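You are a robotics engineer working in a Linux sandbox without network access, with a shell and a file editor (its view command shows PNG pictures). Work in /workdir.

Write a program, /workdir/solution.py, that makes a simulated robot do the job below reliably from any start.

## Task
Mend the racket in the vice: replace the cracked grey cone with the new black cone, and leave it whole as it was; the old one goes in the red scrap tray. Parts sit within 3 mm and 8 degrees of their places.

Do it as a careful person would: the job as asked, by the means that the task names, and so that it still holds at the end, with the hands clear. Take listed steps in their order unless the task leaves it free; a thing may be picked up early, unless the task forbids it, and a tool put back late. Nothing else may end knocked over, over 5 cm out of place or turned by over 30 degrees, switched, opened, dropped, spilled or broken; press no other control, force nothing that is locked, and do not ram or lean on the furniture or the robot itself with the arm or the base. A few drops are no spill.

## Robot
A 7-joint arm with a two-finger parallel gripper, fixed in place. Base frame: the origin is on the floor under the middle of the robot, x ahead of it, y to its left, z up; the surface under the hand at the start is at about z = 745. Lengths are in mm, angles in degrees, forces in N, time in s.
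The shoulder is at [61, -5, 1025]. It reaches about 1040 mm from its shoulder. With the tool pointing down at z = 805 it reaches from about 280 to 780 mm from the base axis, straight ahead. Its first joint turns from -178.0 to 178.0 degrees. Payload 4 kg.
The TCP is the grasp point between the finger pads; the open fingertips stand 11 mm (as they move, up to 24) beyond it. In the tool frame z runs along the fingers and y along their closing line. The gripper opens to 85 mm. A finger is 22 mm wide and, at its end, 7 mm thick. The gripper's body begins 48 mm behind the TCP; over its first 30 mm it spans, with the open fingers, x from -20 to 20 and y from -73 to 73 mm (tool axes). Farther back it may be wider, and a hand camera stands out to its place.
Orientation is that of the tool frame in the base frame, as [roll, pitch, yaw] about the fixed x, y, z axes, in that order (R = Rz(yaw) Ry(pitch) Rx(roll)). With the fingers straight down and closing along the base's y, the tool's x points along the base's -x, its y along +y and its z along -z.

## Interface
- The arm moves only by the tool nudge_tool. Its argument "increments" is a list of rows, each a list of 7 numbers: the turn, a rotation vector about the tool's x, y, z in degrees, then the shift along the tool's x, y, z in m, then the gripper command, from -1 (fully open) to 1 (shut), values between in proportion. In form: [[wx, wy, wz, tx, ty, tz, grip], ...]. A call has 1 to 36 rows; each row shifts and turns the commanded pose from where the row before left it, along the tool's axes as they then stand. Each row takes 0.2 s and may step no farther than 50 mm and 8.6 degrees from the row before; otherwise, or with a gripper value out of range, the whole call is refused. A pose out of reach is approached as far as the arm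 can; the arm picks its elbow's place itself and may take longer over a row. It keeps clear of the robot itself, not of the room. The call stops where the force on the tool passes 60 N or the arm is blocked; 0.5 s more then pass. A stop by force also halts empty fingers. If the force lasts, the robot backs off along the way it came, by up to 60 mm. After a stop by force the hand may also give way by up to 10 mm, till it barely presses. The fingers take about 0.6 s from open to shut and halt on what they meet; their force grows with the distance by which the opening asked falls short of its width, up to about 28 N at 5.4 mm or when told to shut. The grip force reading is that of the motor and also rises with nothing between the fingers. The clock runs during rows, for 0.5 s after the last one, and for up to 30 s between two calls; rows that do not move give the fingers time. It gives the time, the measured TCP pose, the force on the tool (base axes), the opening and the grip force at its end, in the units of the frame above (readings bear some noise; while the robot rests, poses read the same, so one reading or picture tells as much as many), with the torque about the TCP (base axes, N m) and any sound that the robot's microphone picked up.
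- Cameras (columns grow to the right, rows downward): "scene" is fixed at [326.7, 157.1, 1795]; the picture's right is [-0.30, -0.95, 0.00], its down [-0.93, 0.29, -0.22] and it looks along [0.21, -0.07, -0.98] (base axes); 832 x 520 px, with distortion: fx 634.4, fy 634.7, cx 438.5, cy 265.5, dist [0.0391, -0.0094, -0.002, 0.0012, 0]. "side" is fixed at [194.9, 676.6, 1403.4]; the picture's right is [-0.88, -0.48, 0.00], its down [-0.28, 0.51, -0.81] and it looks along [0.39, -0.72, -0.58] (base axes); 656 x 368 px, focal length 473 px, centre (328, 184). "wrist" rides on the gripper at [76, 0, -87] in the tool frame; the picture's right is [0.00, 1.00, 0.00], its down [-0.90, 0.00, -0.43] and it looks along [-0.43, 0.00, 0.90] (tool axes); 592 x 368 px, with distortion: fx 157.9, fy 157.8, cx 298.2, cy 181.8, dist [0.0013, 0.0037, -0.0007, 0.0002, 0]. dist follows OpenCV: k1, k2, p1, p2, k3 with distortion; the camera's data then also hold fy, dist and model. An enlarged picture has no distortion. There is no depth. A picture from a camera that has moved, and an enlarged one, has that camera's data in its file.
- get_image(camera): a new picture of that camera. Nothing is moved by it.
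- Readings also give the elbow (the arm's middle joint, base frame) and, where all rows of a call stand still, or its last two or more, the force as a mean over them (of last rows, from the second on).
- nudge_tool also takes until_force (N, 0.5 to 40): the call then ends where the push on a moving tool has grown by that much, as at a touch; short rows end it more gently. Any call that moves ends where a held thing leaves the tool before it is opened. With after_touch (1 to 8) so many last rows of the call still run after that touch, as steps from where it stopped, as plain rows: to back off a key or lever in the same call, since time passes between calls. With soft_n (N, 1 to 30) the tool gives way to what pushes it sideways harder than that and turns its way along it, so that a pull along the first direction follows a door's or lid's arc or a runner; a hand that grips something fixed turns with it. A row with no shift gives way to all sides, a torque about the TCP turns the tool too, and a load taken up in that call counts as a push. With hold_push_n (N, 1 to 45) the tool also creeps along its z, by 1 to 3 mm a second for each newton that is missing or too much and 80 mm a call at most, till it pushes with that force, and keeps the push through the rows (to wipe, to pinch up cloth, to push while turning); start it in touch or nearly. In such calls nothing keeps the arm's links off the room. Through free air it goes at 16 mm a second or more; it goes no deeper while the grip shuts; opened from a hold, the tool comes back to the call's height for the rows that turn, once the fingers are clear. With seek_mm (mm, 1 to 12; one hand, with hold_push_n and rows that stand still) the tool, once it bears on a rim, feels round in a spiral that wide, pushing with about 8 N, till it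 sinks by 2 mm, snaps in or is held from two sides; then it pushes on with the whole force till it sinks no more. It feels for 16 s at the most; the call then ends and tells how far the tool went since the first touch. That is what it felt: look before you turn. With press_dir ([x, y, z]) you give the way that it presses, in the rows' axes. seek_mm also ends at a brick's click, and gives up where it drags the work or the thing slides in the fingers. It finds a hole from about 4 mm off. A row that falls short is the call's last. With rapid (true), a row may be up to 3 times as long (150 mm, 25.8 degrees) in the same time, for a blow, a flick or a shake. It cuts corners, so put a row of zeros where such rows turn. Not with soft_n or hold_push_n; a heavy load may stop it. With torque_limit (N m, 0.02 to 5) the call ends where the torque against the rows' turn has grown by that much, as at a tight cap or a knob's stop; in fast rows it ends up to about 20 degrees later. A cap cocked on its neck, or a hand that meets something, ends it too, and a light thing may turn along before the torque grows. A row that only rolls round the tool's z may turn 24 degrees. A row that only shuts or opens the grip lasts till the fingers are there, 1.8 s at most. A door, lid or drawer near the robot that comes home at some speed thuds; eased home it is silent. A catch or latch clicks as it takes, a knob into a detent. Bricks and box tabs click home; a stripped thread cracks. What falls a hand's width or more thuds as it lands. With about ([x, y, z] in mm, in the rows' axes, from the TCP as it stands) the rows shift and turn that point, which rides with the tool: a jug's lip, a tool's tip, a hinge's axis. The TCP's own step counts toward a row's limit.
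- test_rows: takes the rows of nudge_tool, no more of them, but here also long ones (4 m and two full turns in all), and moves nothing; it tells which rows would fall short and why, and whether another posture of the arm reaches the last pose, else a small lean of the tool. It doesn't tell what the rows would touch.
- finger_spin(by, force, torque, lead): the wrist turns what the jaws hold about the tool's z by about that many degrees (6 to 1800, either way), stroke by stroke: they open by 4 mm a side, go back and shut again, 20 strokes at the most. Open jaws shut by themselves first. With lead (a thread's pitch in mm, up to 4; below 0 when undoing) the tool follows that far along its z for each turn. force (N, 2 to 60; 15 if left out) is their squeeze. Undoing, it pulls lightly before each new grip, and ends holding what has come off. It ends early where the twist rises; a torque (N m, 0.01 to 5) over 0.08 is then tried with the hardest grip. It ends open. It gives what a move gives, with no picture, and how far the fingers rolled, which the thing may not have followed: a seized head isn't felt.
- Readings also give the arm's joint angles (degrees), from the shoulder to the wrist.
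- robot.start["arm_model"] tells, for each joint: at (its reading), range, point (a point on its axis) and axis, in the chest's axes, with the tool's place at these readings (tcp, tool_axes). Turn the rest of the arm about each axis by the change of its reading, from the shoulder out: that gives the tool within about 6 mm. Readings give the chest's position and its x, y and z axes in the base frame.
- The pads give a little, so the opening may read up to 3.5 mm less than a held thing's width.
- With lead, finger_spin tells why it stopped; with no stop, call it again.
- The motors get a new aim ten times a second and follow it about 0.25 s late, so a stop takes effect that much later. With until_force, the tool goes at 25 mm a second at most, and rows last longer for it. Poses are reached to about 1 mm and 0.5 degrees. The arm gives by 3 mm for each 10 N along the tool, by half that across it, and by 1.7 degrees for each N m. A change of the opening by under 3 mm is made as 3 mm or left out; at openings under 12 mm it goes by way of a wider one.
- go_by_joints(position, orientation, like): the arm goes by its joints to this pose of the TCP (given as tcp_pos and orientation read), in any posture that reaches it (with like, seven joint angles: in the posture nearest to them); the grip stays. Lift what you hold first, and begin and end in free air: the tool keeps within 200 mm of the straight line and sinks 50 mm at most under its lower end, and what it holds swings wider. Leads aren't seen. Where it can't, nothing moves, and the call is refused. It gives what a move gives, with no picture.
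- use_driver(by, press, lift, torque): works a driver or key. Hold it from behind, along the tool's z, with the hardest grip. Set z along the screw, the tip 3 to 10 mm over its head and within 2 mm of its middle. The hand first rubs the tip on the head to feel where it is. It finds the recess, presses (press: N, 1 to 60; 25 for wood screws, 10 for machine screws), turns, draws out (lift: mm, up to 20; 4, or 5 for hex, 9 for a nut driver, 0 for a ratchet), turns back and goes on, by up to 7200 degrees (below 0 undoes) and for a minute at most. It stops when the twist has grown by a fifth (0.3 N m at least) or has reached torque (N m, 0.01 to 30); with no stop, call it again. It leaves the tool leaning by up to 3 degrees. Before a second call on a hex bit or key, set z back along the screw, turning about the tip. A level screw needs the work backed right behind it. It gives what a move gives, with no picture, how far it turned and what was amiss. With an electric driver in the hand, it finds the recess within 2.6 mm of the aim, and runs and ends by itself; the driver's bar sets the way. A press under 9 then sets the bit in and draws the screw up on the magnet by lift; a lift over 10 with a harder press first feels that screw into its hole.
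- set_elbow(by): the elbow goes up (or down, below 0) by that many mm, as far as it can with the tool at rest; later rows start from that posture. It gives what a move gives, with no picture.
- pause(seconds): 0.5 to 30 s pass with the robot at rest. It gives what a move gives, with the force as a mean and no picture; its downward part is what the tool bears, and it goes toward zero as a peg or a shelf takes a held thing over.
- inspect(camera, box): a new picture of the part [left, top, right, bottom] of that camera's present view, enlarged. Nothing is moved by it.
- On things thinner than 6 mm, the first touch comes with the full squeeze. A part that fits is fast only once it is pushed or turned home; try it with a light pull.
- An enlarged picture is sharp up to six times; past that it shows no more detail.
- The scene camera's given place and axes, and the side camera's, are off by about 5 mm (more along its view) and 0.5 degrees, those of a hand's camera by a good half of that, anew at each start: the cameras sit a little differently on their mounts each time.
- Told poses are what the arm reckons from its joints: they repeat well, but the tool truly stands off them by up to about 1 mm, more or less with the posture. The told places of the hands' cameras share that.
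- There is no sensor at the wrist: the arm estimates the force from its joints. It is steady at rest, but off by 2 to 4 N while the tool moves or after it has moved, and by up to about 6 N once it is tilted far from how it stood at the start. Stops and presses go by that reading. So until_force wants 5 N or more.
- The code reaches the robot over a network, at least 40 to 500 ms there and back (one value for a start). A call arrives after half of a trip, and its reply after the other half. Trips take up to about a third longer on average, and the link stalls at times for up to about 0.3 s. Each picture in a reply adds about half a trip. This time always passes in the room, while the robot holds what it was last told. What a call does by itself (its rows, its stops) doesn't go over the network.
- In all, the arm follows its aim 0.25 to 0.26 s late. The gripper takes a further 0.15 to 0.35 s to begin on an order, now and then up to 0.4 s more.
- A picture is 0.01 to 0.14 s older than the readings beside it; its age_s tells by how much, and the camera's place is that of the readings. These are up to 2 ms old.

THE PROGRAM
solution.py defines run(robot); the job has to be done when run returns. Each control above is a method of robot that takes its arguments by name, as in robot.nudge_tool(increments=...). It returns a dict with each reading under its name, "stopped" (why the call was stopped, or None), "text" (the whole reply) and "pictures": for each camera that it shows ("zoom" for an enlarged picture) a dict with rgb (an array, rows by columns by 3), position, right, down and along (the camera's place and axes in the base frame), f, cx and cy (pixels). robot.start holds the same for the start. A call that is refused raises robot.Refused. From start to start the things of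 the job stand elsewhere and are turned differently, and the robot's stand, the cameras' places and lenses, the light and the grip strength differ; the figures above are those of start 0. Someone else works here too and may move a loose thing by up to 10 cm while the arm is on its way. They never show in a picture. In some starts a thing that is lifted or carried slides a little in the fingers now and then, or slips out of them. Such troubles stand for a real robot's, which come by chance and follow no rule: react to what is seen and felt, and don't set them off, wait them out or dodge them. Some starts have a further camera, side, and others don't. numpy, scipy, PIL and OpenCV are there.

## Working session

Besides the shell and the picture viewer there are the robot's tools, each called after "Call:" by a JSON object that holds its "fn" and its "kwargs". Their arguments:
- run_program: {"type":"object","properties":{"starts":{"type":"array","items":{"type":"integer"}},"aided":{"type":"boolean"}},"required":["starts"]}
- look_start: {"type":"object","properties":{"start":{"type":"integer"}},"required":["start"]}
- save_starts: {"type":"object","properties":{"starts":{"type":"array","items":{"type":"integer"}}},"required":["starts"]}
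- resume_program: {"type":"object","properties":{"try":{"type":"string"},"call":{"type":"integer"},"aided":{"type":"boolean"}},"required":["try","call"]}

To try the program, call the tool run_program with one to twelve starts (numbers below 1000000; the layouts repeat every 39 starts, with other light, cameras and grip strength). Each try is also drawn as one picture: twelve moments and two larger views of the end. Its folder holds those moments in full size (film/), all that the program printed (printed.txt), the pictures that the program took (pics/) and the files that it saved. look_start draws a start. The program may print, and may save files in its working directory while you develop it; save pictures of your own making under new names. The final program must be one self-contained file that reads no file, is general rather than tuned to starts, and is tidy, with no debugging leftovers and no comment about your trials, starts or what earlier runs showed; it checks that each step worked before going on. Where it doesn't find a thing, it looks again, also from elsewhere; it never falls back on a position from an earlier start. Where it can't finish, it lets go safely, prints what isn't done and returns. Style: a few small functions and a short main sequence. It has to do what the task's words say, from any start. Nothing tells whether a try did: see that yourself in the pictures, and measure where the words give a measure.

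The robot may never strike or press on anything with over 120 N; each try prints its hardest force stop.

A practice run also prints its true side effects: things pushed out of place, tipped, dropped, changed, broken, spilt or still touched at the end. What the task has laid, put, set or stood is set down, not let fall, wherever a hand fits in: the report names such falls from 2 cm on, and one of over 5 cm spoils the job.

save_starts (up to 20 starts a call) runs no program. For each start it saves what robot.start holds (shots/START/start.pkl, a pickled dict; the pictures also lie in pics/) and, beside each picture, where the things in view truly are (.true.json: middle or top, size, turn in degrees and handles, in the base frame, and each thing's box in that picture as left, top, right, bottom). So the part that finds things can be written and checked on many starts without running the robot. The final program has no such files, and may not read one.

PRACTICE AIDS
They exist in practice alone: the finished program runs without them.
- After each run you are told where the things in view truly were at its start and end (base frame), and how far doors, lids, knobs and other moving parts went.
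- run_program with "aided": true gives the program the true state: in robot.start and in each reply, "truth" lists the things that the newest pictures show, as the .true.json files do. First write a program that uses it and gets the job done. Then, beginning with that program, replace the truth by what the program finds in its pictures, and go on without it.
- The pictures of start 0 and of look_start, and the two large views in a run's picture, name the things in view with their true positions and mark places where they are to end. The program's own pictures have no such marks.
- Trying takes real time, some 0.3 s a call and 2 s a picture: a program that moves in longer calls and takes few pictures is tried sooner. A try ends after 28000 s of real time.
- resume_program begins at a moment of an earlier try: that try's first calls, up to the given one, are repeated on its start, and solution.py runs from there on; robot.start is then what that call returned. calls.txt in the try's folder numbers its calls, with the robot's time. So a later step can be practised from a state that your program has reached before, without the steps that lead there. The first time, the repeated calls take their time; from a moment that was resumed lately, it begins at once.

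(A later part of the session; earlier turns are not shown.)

View /tmp/chk.png

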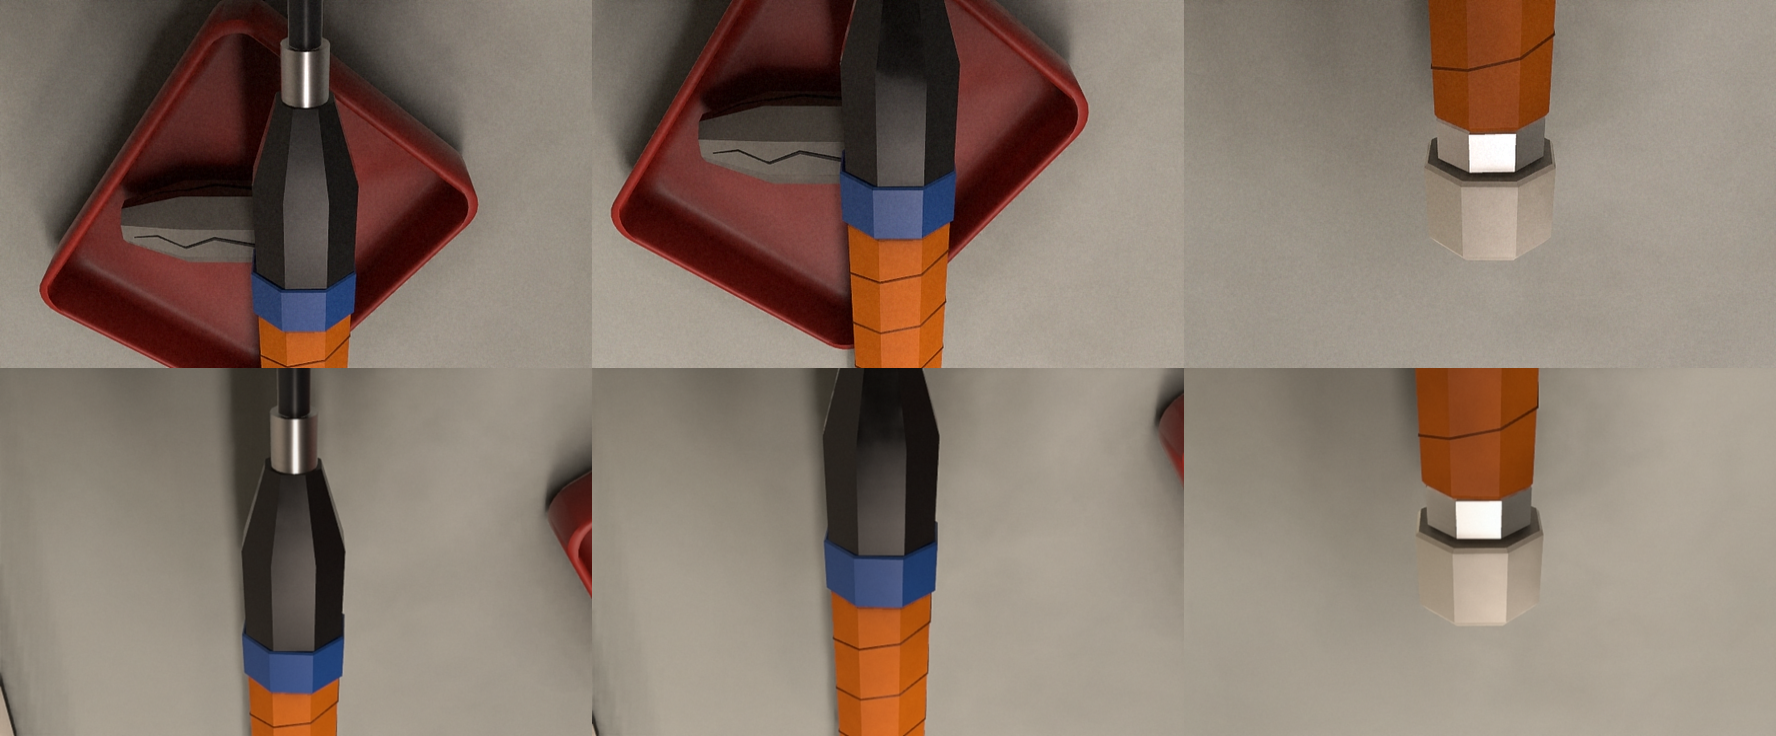

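Call:
{"fn": "run_program", "kwargs": {"starts": [2024,2025,2026,2027,2028,2029,2030,2031,2032,2033,2034,2035]}}

```text
start 2024: the program ran to its end; ended at 652 s after 419 calls; force stops 0; side effects: none; picture: runs/059_start2024/film.png
truly, at the start (base frame, mm): new black cone middle [407.0, 80.0, 758.0], turned 73.0 degrees; blue collar middle [596.0, 162.0, 804.0], turned -90.0 degrees; orange racket handle middle [596.0, 235.0, 804.0], turned 90.0 degrees; balance ring middle [596.0, 305.0, 804.0], turned -90.0 degrees; white butt cap middle [596.0, 321.0, 805.0], turned -90.0 degrees; cracked grey cone middle [596.0, 133.0, 804.0], turned -90.0 degrees; red scrap tray top [669.0, 349.0, 749.0], turned 80.0 degrees; red scrap tray middle [669.0, 349.0, 759.0], turned 80.0 degrees; handle leaflet middle [858.0, 285.0, 878.0], turned -89.0 degrees
truly, at the end (base frame, mm): new black cone middle [596.0, 133.0, 804.0], turned 0.0 degrees; blue collar middle [596.0, 162.0, 805.0], turned -180.0 degrees; orange racket handle middle [596.0, 234.0, 804.0], turned 0.0 degrees; balance ring middle [596.0, 304.0, 804.0], turned 0.0 degrees; white butt cap middle [596.0, 321.0, 805.0], turned 0.0 degrees; cracked grey cone middle [669.0, 346.0, 761.0], turned 0.0 degrees; red scrap tray top [669.0, 349.0, 749.0], turned 80.0 degrees; red scrap tray middle [669.0, 349.0, 759.0], turned 80.0 degrees; handle leaflet middle [858.0, 285.0, 878.0], turned -89.0 degrees
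Done: the parts sit within 1.2 mm and 5.2 degrees, the old cone is in the tray.

start 2025: the program ran to its end; ended at 450 s after 352 calls; force stops 0; side effects: none; picture: runs/059_start2025/film.png
truly, at the start (base frame, mm): new black cone middle [558.0, -44.0, 758.0], turned 84.0 degrees; blue collar middle [596.0, 12.0, 804.0], turned -90.0 degrees; orange racket handle middle [596.0, 85.0, 804.0], turned 90.0 degrees; balance ring middle [596.0, 155.0, 804.0], turned -90.0 degrees; white butt cap middle [596.0, 171.0, 805.0], turned -90.0 degrees; cracked grey cone middle [596.0, -17.0, 804.0], turned -90.0 degrees; red scrap tray top [431.0, -29.0, 749.0], turned 38.0 degrees; red scrap tray middle [431.0, -29.0, 759.0], turned 38.0 degrees
truly, at the end (base frame, mm): new black cone middle [596.0, -17.0, 804.0], turned 0.0 degrees; blue collar middle [596.0, 12.0, 804.0], turned -180.0 degrees; orange racket handle middle [596.0, 84.0, 804.0], turned -180.0 degrees; balance ring middle [596.0, 154.0, 804.0], turned -180.0 degrees; white butt cap middle [596.0, 171.0, 805.0], turned 0.0 degrees; cracked grey cone middle [431.0, -28.0, 761.0], turned 126.0 degrees; red scrap tray top [431.0, -29.0, 749.0], turned 38.0 degrees; handle leaflet middle [835.0, 177.0, 878.0], turned -93.0 degrees; red scrap tray middle [431.0, -29.0, 759.0], turned 38.0 degrees
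Done: the parts sit within 1.0 mm and 2.2 degrees, the old cone is in the tray.

start 2026: the program ran to its end; ended at 713 s after 544 calls; force stops 0; side effects: none; picture: runs/059_start2026/film.png
truly, at the start (base frame, mm): new black cone middle [545.0, -95.0, 758.0], turned 62.0 degrees; blue collar middle [696.0, 112.0, 804.0], turned -90.0 degrees; orange racket handle middle [696.0, 185.0, 804.0], turned 90.0 degrees; balance ring middle [696.0, 255.0, 804.0], turned -90.0 degrees; white butt cap middle [696.0, 271.0, 805.0], turned -90.0 degrees; cracked grey cone middle [696.0, 83.0, 804.0], turned -90.0 degrees; red scrap tray top [687.0, 337.0, 749.0], turned -83.0 degrees
truly, at the end (base frame, mm): new black cone middle [696.0, 83.0, 804.0], turned 0.0 degrees; blue collar middle [696.0, 112.0, 804.0], turned -180.0 degrees; orange racket handle middle [696.0, 184.0, 805.0], turned 0.0 degrees; balance ring middle [696.0, 254.0, 804.0], turned -180.0 degrees; white butt cap middle [696.0, 271.0, 805.0], turned -1.0 degrees; cracked grey cone middle [687.0, 342.0, 761.0], turned 0.0 degrees; red scrap tray top [687.0, 337.0, 749.0], turned -83.0 degrees; red scrap tray middle [687.0, 337.0, 759.0], turned -83.0 degrees; handle leaflet middle [874.0, 248.0, 878.0], turned -87.0 degrees
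Done: the parts sit within 1.1 mm and 5.1 degrees, the old cone is in the tray.

start 2027: the program ran to its end; ended at 425 s after 270 calls; force stops 0; side effects: none; picture: runs/059_start2027/film.png
truly, at the start (base frame, mm): new black cone middle [463.0, 54.0, 758.0], turned 95.0 degrees; blue collar middle [646.0, 112.0, 804.0], turned -90.0 degrees; orange racket handle middle [646.0, 185.0, 804.0], turned 90.0 degrees; balance ring middle [646.0, 255.0, 804.0], turned -90.0 degrees; white butt cap middle [646.0, 271.0, 805.0], turned -90.0 degrees; cracked grey cone middle [646.0, 83.0, 804.0], turned -90.0 degrees; red scrap tray top [657.0, 295.0, 749.0], turned -38.0 degrees; red scrap tray middle [657.0, 295.0, 759.0], turned -38.0 degrees
truly, at the end (base frame, mm): new black cone middle [646.0, 83.0, 804.0], turned 0.0 degrees; blue collar middle [646.0, 112.0, 804.0], turned -180.0 degrees; orange racket handle middle [646.0, 184.0, 804.0], turned -180.0 degrees; balance ring middle [646.0, 254.0, 804.0], turned -180.0 degrees; white butt cap middle [646.0, 271.0, 805.0], turned -2.0 degrees; cracked grey cone middle [650.0, 310.0, 763.0], turned -1.0 degrees; red scrap tray top [657.0, 295.0, 749.0], turned -38.0 degrees; red scrap tray middle [657.0, 295.0, 759.0], turned -38.0 degrees; handle leaflet middle [902.0, 34.0, 878.0], turned -92.0 degrees
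Done: the parts sit within 1.2 mm and 5.7 degrees, the old cone is in the tray.

start 2028: the program ran to its end; ended at 650 s after 492 calls; force stops 0; side effects: none; picture: runs/059_start2028/film.png
truly, at the start (base frame, mm): new black cone middle [478.0, 45.0, 758.0], turned 100.0 degrees; blue collar middle [646.0, 162.0, 804.0], turned -90.0 degrees; orange racket handle middle [646.0, 234.0, 804.0], turned 90.0 degrees; balance ring middle [646.0, 304.0, 804.0], turned -90.0 degrees; white butt cap middle [646.0, 321.0, 805.0], turned -90.0 degrees; cracked grey cone middle [646.0, 133.0, 804.0], turned -90.0 degrees; red scrap tray top [499.0, 171.0, 749.0], turned 34.0 degrees; red scrap tray middle [499.0, 171.0, 759.0], turned 34.0 degrees
truly, at the end (base frame, mm): new black cone middle [646.0, 132.0, 804.0], turned 0.0 degrees; blue collar middle [646.0, 162.0, 804.0], turned 0.0 degrees; orange racket handle middle [646.0, 234.0, 804.0], turned 0.0 degrees; balance ring middle [646.0, 304.0, 804.0], turned -180.0 degrees; white butt cap middle [646.0, 321.0, 805.0], turned -1.0 degrees; cracked grey cone middle [500.0, 171.0, 761.0], turned 126.0 degrees; red scrap tray top [499.0, 171.0, 749.0], turned 34.0 degrees; red scrap tray middle [499.0, 171.0, 759.0], turned 34.0 degrees; handle leaflet middle [870.0, 118.0, 878.0], turned -87.0 degrees
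Done: the parts sit within 1.4 mm and 5.7 degrees, the old cone is in the tray.

start 2029: the program ran to its end; ended at 705 s after 562 calls; force stops 0; side effects: none; picture: runs/059_start2029/film.png
truly, at the start (base frame, mm): new black cone middle [443.0, 80.0, 758.0], turned 50.0 degrees; blue collar middle [646.0, 162.0, 804.0], turned -90.0 degrees; orange racket handle middle [646.0, 235.0, 804.0], turned 90.0 degrees; balance ring middle [646.0, 305.0, 804.0], turned -90.0 degrees; white butt cap middle [646.0, 321.0, 805.0], turned -90.0 degrees; cracked grey cone middle [646.0, 133.0, 804.0], turned -90.0 degrees; red scrap tray top [604.0, 185.0, 749.0], turned -146.0 degrees
truly, at the end (base frame, mm): new black cone middle [646.0, 133.0, 804.0], turned 179.0 degrees; blue collar middle [646.0, 162.0, 805.0], turned 0.0 degrees; orange racket handle middle [646.0, 234.0, 804.0], turned 0.0 degrees; balance ring middle [646.0, 304.0, 804.0], turned 0.0 degrees; white butt cap middle [646.0, 321.0, 805.0], turned 0.0 degrees; cracked grey cone middle [595.0, 185.0, 761.0], turned -18.0 degrees; red scrap tray top [604.0, 185.0, 749.0], turned -146.0 degrees; red scrap tray middle [604.0, 185.0, 759.0], turned -146.0 degrees; handle leaflet middle [890.0, 294.0, 878.0], turned -83.0 degrees
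Done: the parts sit within 1.2 mm and 5.0 degrees, the old cone is in the tray.

start 2030: the program ran to its end; ended at 337 s after 225 calls; force stops 0; side effects: none; picture: runs/059_start2030/film.png
truly, at the start (base frame, mm): new black cone middle [529.0, 15.0, 758.0], turned 100.0 degrees; blue collar middle [646.0, 162.0, 804.0], turned -90.0 degrees; orange racket handle middle [646.0, 235.0, 804.0], turned 90.0 degrees; balance ring middle [646.0, 305.0, 804.0], turned -90.0 degrees; white butt cap middle [646.0, 321.0, 805.0], turned -90.0 degrees; cracked grey cone middle [646.0, 133.0, 804.0], turned -90.0 degrees; red scrap tray top [518.0, 142.0, 749.0], turned 153.0 degrees; red scrap tray middle [518.0, 142.0, 759.0], turned 153.0 degrees
truly, at the end (base frame, mm): new black cone middle [646.0, 133.0, 804.0], turned 0.0 degrees; blue collar middle [646.0, 162.0, 804.0], turned -180.0 degrees; orange racket handle middle [646.0, 234.0, 804.0], turned 0.0 degrees; balance ring middle [646.0, 304.0, 804.0], turned -180.0 degrees; white butt cap middle [646.0, 321.0, 805.0], turned -1.0 degrees; cracked grey cone middle [517.0, 140.0, 761.0], turned 72.0 degrees; red scrap tray top [518.0, 142.0, 749.0], turned 153.0 degrees; red scrap tray middle [518.0, 142.0, 759.0], turned 153.0 degrees; handle leaflet middle [847.0, 112.0, 878.0], turned -91.0 degrees
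Done: the parts sit within 1.2 mm and 5.3 degrees, the old cone is in the tray.

start 2031: the program ran to its end; ended at 509 s after 283 calls; force stops 0; side effects: none; picture: runs/059_start2031/film.png
truly, at the start (base frame, mm): new black cone middle [426.0, 44.0, 758.0], turned 107.0 degrees; blue collar middle [646.0, 112.0, 804.0], turned -90.0 degrees; orange racket handle middle [646.0, 185.0, 804.0], turned 90.0 degrees; balance ring middle [646.0, 255.0, 804.0], turned -90.0 degrees; white butt cap middle [646.0, 271.0, 805.0], turned -90.0 degrees; cracked grey cone middle [646.0, 83.0, 804.0], turned -90.0 degrees; red scrap tray top [624.0, 210.0, 749.0], turned -12.0 degrees; red scrap tray middle [624.0, 210.0, 759.0], turned -12.0 degrees
truly, at the end (base frame, mm): new black cone middle [646.0, 83.0, 804.0], turned -180.0 degrees; blue collar middle [646.0, 112.0, 804.0], turned -180.0 degrees; orange racket handle middle [646.0, 184.0, 804.0], turned -180.0 degrees; balance ring middle [646.0, 254.0, 804.0], turned -180.0 degrees; white butt cap middle [646.0, 271.0, 805.0], turned 0.0 degrees; cracked grey cone middle [610.0, 214.0, 761.0], turned 0.0 degrees; red scrap tray top [624.0, 210.0, 749.0], turned -12.0 degrees; red scrap tray middle [624.0, 210.0, 759.0], turned -12.0 degrees; handle leaflet middle [887.0, 54.0, 878.0], turned -85.0 degrees
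Done: the parts sit within 0.9 mm and 3.9 degrees, the old cone is in the tray.

start 2032: the program ran to its end; ended at 412 s after 288 calls; force stops 0; side effects: none; picture: runs/059_start2032/film.png
truly, at the start (base frame, mm): new black cone middle [358.0, 44.0, 758.0], turned 76.0 degrees; blue collar middle [596.0, 212.0, 804.0], turned -90.0 degrees; orange racket handle middle [596.0, 285.0, 804.0], turned 90.0 degrees; balance ring middle [596.0, 355.0, 804.0], turned -90.0 degrees; white butt cap middle [596.0, 371.0, 805.0], turned -90.0 degrees; cracked grey cone middle [596.0, 183.0, 804.0], turned -90.0 degrees; red scrap tray top [596.0, 442.0, 749.0], turned 154.0 degrees; red scrap tray middle [596.0, 442.0, 759.0], turned 154.0 degrees
truly, at the end (base frame, mm): new black cone middle [596.0, 183.0, 804.0], turned 0.0 degrees; blue collar middle [596.0, 212.0, 804.0], turned 0.0 degrees; orange racket handle middle [596.0, 284.0, 804.0], turned -180.0 degrees; balance ring middle [596.0, 354.0, 804.0], turned -180.0 degrees; white butt cap middle [596.0, 371.0, 805.0], turned -3.0 degrees; cracked grey cone middle [590.0, 444.0, 761.0], turned 72.0 degrees; red scrap tray top [596.0, 442.0, 749.0], turned 154.0 degrees; red scrap tray middle [596.0, 442.0, 759.0], turned 154.0 degrees; handle leaflet middle [821.0, 326.0, 878.0], turned -95.0 degrees
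Done: the parts sit within 1.1 mm and 3.7 degrees, the old cone is in the tray.

start 2033: the program ran to its end; ended at 439 s after 309 calls; force stops 0; side effects: none; picture: runs/059_start2033/film.png
truly, at the start (base frame, mm): new black cone middle [505.0, -151.0, 758.0], turned 72.0 degrees; blue collar middle [596.0, 62.0, 804.0], turned -90.0 degrees; orange racket handle middle [596.0, 135.0, 804.0], turned 90.0 degrees; balance ring middle [596.0, 205.0, 804.0], turned -90.0 degrees; white butt cap middle [596.0, 221.0, 805.0], turned -90.0 degrees; cracked grey cone middle [596.0, 33.0, 804.0], turned -90.0 degrees; red scrap tray top [592.0, 263.0, 749.0], turned -156.0 degrees
truly, at the end (base frame, mm): new black cone middle [596.0, 33.0, 804.0], turned 0.0 degrees; blue collar middle [596.0, 62.0, 804.0], turned 0.0 degrees; orange racket handle middle [596.0, 134.0, 804.0], turned 180.0 degrees; balance ring middle [596.0, 204.0, 804.0], turned -180.0 degrees; white butt cap middle [596.0, 221.0, 805.0], turned -177.0 degrees; cracked grey cone middle [583.0, 264.0, 761.0], turned -72.0 degrees; red scrap tray top [592.0, 263.0, 749.0], turned -156.0 degrees; red scrap tray middle [592.0, 263.0, 759.0], turned -156.0 degrees; handle leaflet middle [852.0, -10.0, 878.0], turned -91.0 degrees
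Done: the parts sit within 1.5 mm and 5.6 degrees, the old cone is in the tray.

start 2034: the program ran to its end; ended at 303 s after 205 calls; force stops 0; side effects: none; picture: runs/059_start2034/film.png
truly, at the start (base frame, mm): new black cone middle [447.0, -128.0, 758.0], turned 113.0 degrees; blue collar middle [596.0, 62.0, 804.0], turned -90.0 degrees; orange racket handle middle [596.0, 135.0, 804.0], turned 90.0 degrees; balance ring middle [596.0, 205.0, 804.0], turned -90.0 degrees; white butt cap middle [596.0, 221.0, 805.0], turned -90.0 degrees; cracked grey cone middle [596.0, 33.0, 804.0], turned -90.0 degrees; red scrap tray top [628.0, 268.0, 749.0], turned -7.0 degrees; handle leaflet middle [844.0, 160.0, 878.0], turned -92.0 degrees; red scrap tray middle [628.0, 268.0, 759.0], turned -7.0 degrees
truly, at the end (base frame, mm): new black cone middle [596.0, 33.0, 805.0], turned -6.0 degrees; blue collar middle [596.0, 62.0, 805.0], turned -178.0 degrees; orange racket handle middle [596.0, 134.0, 804.0], turned -180.0 degrees; balance ring middle [596.0, 204.0, 804.0], turned 0.0 degrees; white butt cap middle [596.0, 221.0, 805.0], turned -179.0 degrees; cracked grey cone middle [620.0, 260.0, 761.0], turned 54.0 degrees; red scrap tray top [628.0, 268.0, 749.0], turned -7.0 degrees; red scrap tray middle [628.0, 268.0, 759.0], turned -7.0 degrees; handle leaflet middle [844.0, 160.0, 878.0], turned -92.0 degrees
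Done: the parts sit within 0.7 mm and 5.3 degrees, the old cone is in the tray.

start 2035: the program ran to its end; ended at 325 s after 210 calls; force stops 0; side effects: none; picture: runs/059_start2035/film.png
truly, at the start (base frame, mm): new black cone middle [553.0, 25.0, 758.0], turned 65.0 degrees; blue collar middle [646.0, 162.0, 804.0], turned -90.0 degrees; orange racket handle middle [646.0, 235.0, 804.0], turned 90.0 degrees; balance ring middle [646.0, 305.0, 804.0], turned -90.0 degrees; white butt cap middle [646.0, 321.0, 805.0], turned -90.0 degrees; cracked grey cone middle [646.0, 133.0, 804.0], turned -90.0 degrees; red scrap tray top [549.0, 151.0, 749.0], turned 68.0 degrees; red scrap tray middle [549.0, 151.0, 759.0], turned 68.0 degrees
truly, at the end (base frame, mm): new black cone middle [646.0, 133.0, 804.0], turned 0.0 degrees; blue collar middle [646.0, 162.0, 804.0], turned 0.0 degrees; orange racket handle middle [646.0, 234.0, 804.0], turned 0.0 degrees; balance ring middle [646.0, 304.0, 804.0], turned 0.0 degrees; white butt cap middle [646.0, 321.0, 805.0], turned -1.0 degrees; cracked grey cone middle [549.0, 151.0, 761.0], turned 162.0 degrees; red scrap tray top [549.0, 151.0, 749.0], turned 68.0 degrees; red scrap tray middle [549.0, 151.0, 759.0], turned 68.0 degrees; handle leaflet middle [892.0, 175.0, 878.0], turned -100.0 degrees
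Done: the parts sit within 1.1 mm and 5.6 degrees, the old cone is in the tray.
```

Call:
{"fn": "run_program", "kwargs": {"starts": [2036,2037,2038]}}

```text
start 2036: the program ran to its end; ended at 483 s after 342 calls; force stops 0; side effects: none; picture: runs/060_start2036/film.png
truly, at the start (base frame, mm): new black cone middle [569.0, -35.0, 758.0], turned 54.0 degrees; blue collar middle [696.0, 62.0, 804.0], turned -90.0 degrees; orange racket handle middle [696.0, 134.0, 804.0], turned 90.0 degrees; balance ring middle [696.0, 204.0, 804.0], turned -90.0 degrees; white butt cap middle [696.0, 221.0, 805.0], turned -90.0 degrees; cracked grey cone middle [696.0, 33.0, 804.0], turned -90.0 degrees; red scrap tray top [600.0, 240.0, 749.0], turned 66.0 degrees; red scrap tray middle [600.0, 240.0, 759.0], turned 66.0 degrees
truly, at the end (base frame, mm): new black cone middle [696.0, 32.0, 804.0], turned 0.0 degrees; blue collar middle [696.0, 62.0, 804.0], turned 0.0 degrees; orange racket handle middle [696.0, 134.0, 804.0], turned -180.0 degrees; balance ring middle [696.0, 204.0, 804.0], turned 0.0 degrees; white butt cap middle [696.0, 221.0, 805.0], turned -180.0 degrees; cracked grey cone middle [599.0, 238.0, 761.0], turned 143.0 degrees; red scrap tray top [600.0, 240.0, 749.0], turned 66.0 degrees; red scrap tray middle [600.0, 240.0, 759.0], turned 66.0 degrees; handle leaflet middle [896.0, 121.0, 878.0], turned -76.0 degrees
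Done: the parts sit within 1.5 mm and 3.8 degrees, the old cone is in the tray.

start 2037: the program ran to its end; ended at 427 s after 281 calls; force stops 0; side effects: none; picture: runs/060_start2037/film.png
truly, at the start (base frame, mm): new black cone middle [589.0, 56.0, 758.0], turned 101.0 degrees; blue collar middle [646.0, 112.0, 804.0], turned -90.0 degrees; orange racket handle middle [646.0, 184.0, 804.0], turned 90.0 degrees; balance ring middle [646.0, 254.0, 804.0], turned -90.0 degrees; white butt cap middle [646.0, 271.0, 805.0], turned -90.0 degrees; cracked grey cone middle [646.0, 83.0, 804.0], turned -90.0 degrees; red scrap tray top [621.0, 202.0, 749.0], turned -154.0 degrees; red scrap tray middle [621.0, 202.0, 759.0], turned -154.0 degrees
truly, at the end (base frame, mm): new black cone middle [646.0, 82.0, 804.0], turned -180.0 degrees; blue collar middle [646.0, 112.0, 804.0], turned -180.0 degrees; orange racket handle middle [646.0, 184.0, 805.0], turned 180.0 degrees; balance ring middle [646.0, 254.0, 804.0], turned -180.0 degrees; white butt cap middle [646.0, 271.0, 805.0], turned 0.0 degrees; cracked grey cone middle [597.0, 196.0, 761.0], turned -17.0 degrees; red scrap tray top [621.0, 202.0, 749.0], turned -154.0 degrees; red scrap tray middle [621.0, 202.0, 759.0], turned -154.0 degrees; handle leaflet middle [916.0, 44.0, 878.0], turned -91.0 degrees
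Done: the parts sit within 1.3 mm and 6.0 degrees, the old cone is in the tray.

start 2038: the program ran to its end; ended at 456 s after 354 calls; force stops 0; side effects: none; picture: runs/060_start2038/film.png
truly, at the start (base frame, mm): new black cone middle [363.0, 47.0, 758.0], turned 116.0 degrees; blue collar middle [596.0, 162.0, 804.0], turned -90.0 degrees; orange racket handle middle [596.0, 235.0, 804.0], turned 90.0 degrees; balance ring middle [596.0, 305.0, 804.0], turned -90.0 degrees; white butt cap middle [596.0, 321.0, 805.0], turned -90.0 degrees; cracked grey cone middle [596.0, 133.0, 804.0], turned -90.0 degrees; red scrap tray top [674.0, 195.0, 749.0], turned -69.0 degrees
truly, at the end (base frame, mm): new black cone middle [596.0, 133.0, 805.0], turned -179.0 degrees; blue collar middle [596.0, 162.0, 804.0], turned 0.0 degrees; orange racket handle middle [596.0, 234.0, 804.0], turned 0.0 degrees; balance ring middle [596.0, 304.0, 804.0], turned -180.0 degrees; white butt cap middle [596.0, 321.0, 805.0], turned 0.0 degrees; cracked grey cone middle [668.0, 190.0, 761.0], turned -18.0 degrees; red scrap tray top [674.0, 195.0, 749.0], turned -69.0 degrees; red scrap tray middle [674.0, 195.0, 759.0], turned -69.0 degrees; handle leaflet middle [865.0, 111.0, 878.0], turned -88.0 degrees
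Done: the parts sit within 1.0 mm and 6.5 degrees, the old cone is in the tray.
```

```bash
cd /workdir && cmp core.py solution.py && for d in runs/05[789]_start20* runs/060_start20*; do cmp -s $d/solution.py solution.py || echo "differs $d"; done
echo "--- printed lines other than Done:"; cat runs/05[789]_start20*/printed.txt runs/060_start20*/printed.txt | grep -v '^Done' | sort | uniq -c
echo "--- Done count"; cat runs/05[789]_start20*/printed.txt runs/060_start20*/printed.txt | grep -c '^Done'
cat runs/05[789]_start20*/printed.txt runs/060_start20*/printed.txt | grep '^Done' | awk '{if($6>a)a=$6; if($9>b)b=$9} END{print "max gap",a,"max roll",b}'
head -5 runs/060_start2038/calls.txt | cut -c1-250
grep -il -E 'thud|slid|slip' runs/05[789]_start20*/calls.txt runs/060_start20*/calls.txt
python3 - <<'E'
import glob, cv2, numpy as np
ds=sorted(glob.glob('runs/05[789]_start20*')+glob.glob('runs/060_start20*'))[-10:]
ims=[]
for d in ds:
    f=cv2.imread(d+'/film.png')
    t=cv2.resize(f[600:,640:],(400,250),interpolation=cv2.INTER_AREA)
    fs=sorted(glob.glob(d+'/pics/*_zoom.png'),key=lambda p:int(p.split('/')[-1].split('_')[0]))[-15:]
    z=cv2.resize(cv2.imread(fs[2]),(400,250),interpolation=cv2.INTER_AREA)
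    cv2.putText(z,d[-4:],(5,20),0,0.7,(0,255,255),2)
    ims.append(np.vstack([z,t]))
cv2.imwrite('/tmp/last10.png',np.vstack([np.hstack(ims[:5]),np.hstack(ims[5:])]))
E
```

```text
--- printed lines other than Done:
--- Done count
39
max gap 1.5 max roll 6.5
1 1.0 s nudge_tool
2 9.5 s go_by_joints
3 9.6 s inspect
4 13.0 s nudge_tool
5 13.1 s inspect
```

View /tmp/last10.png

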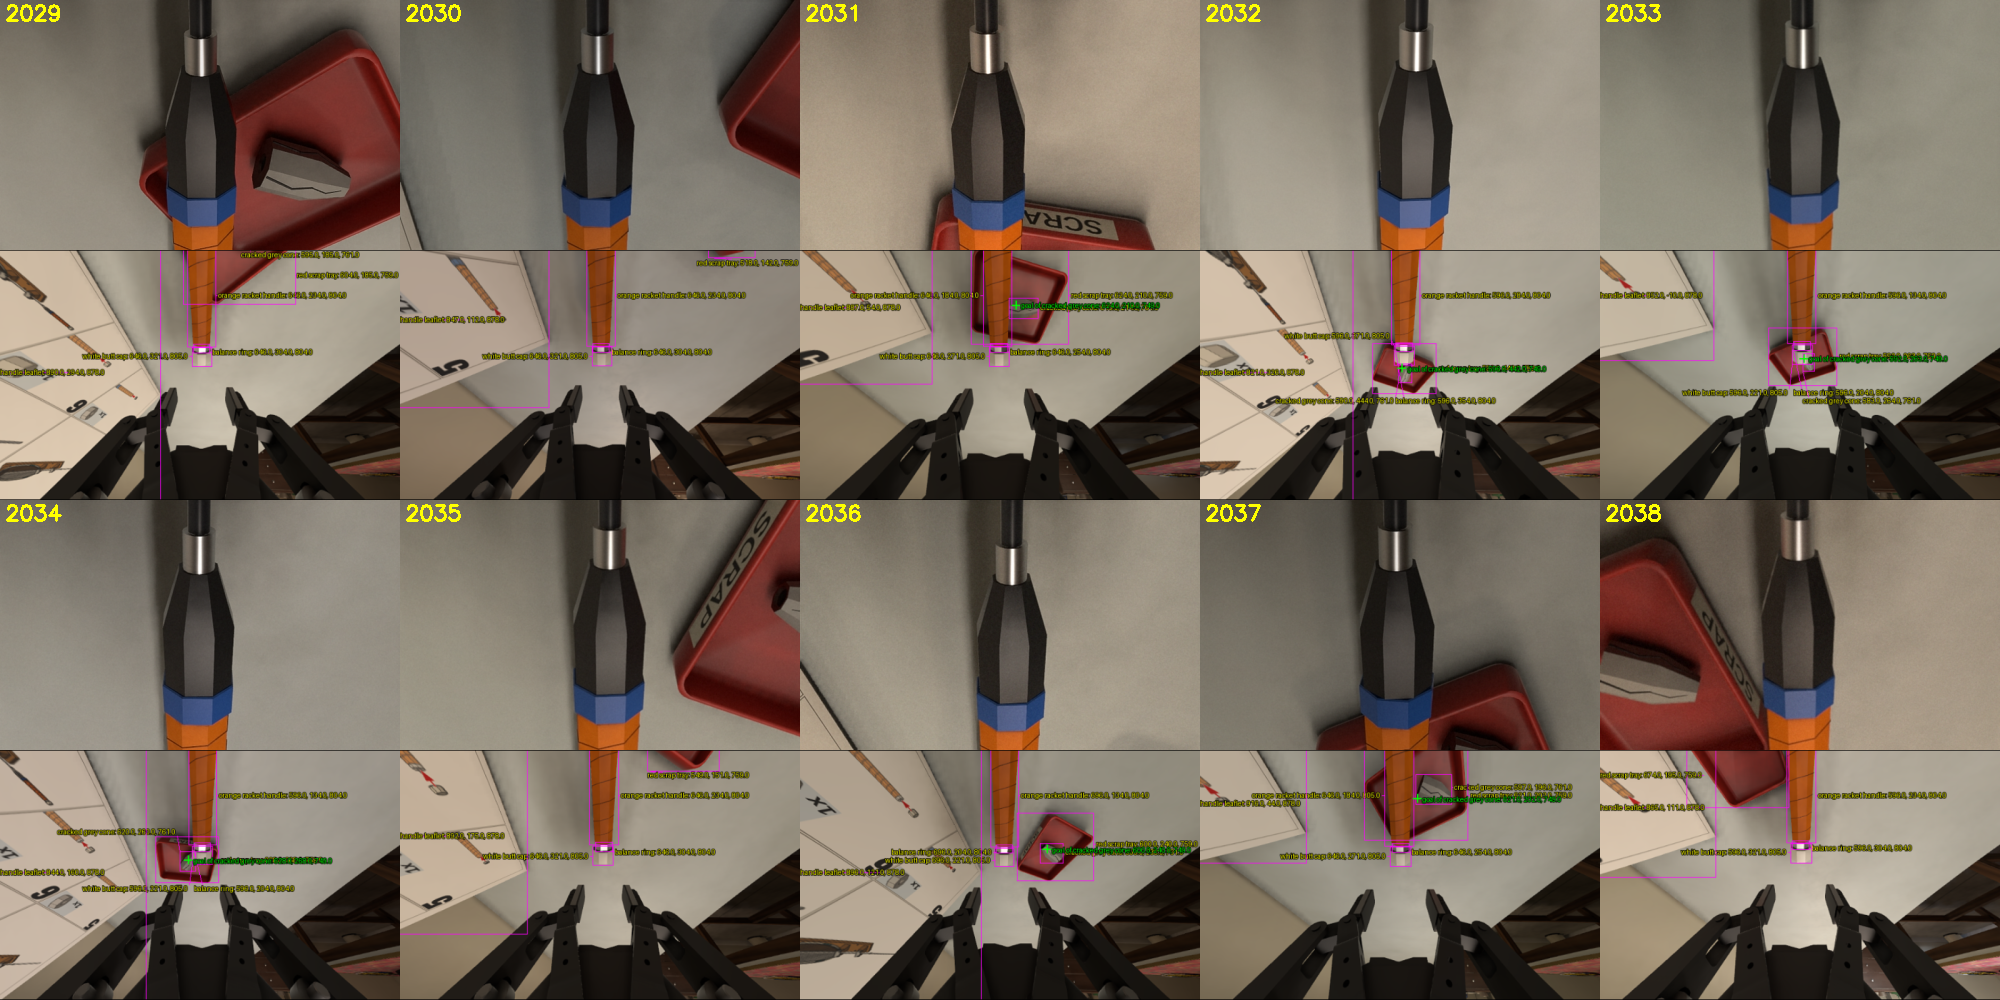

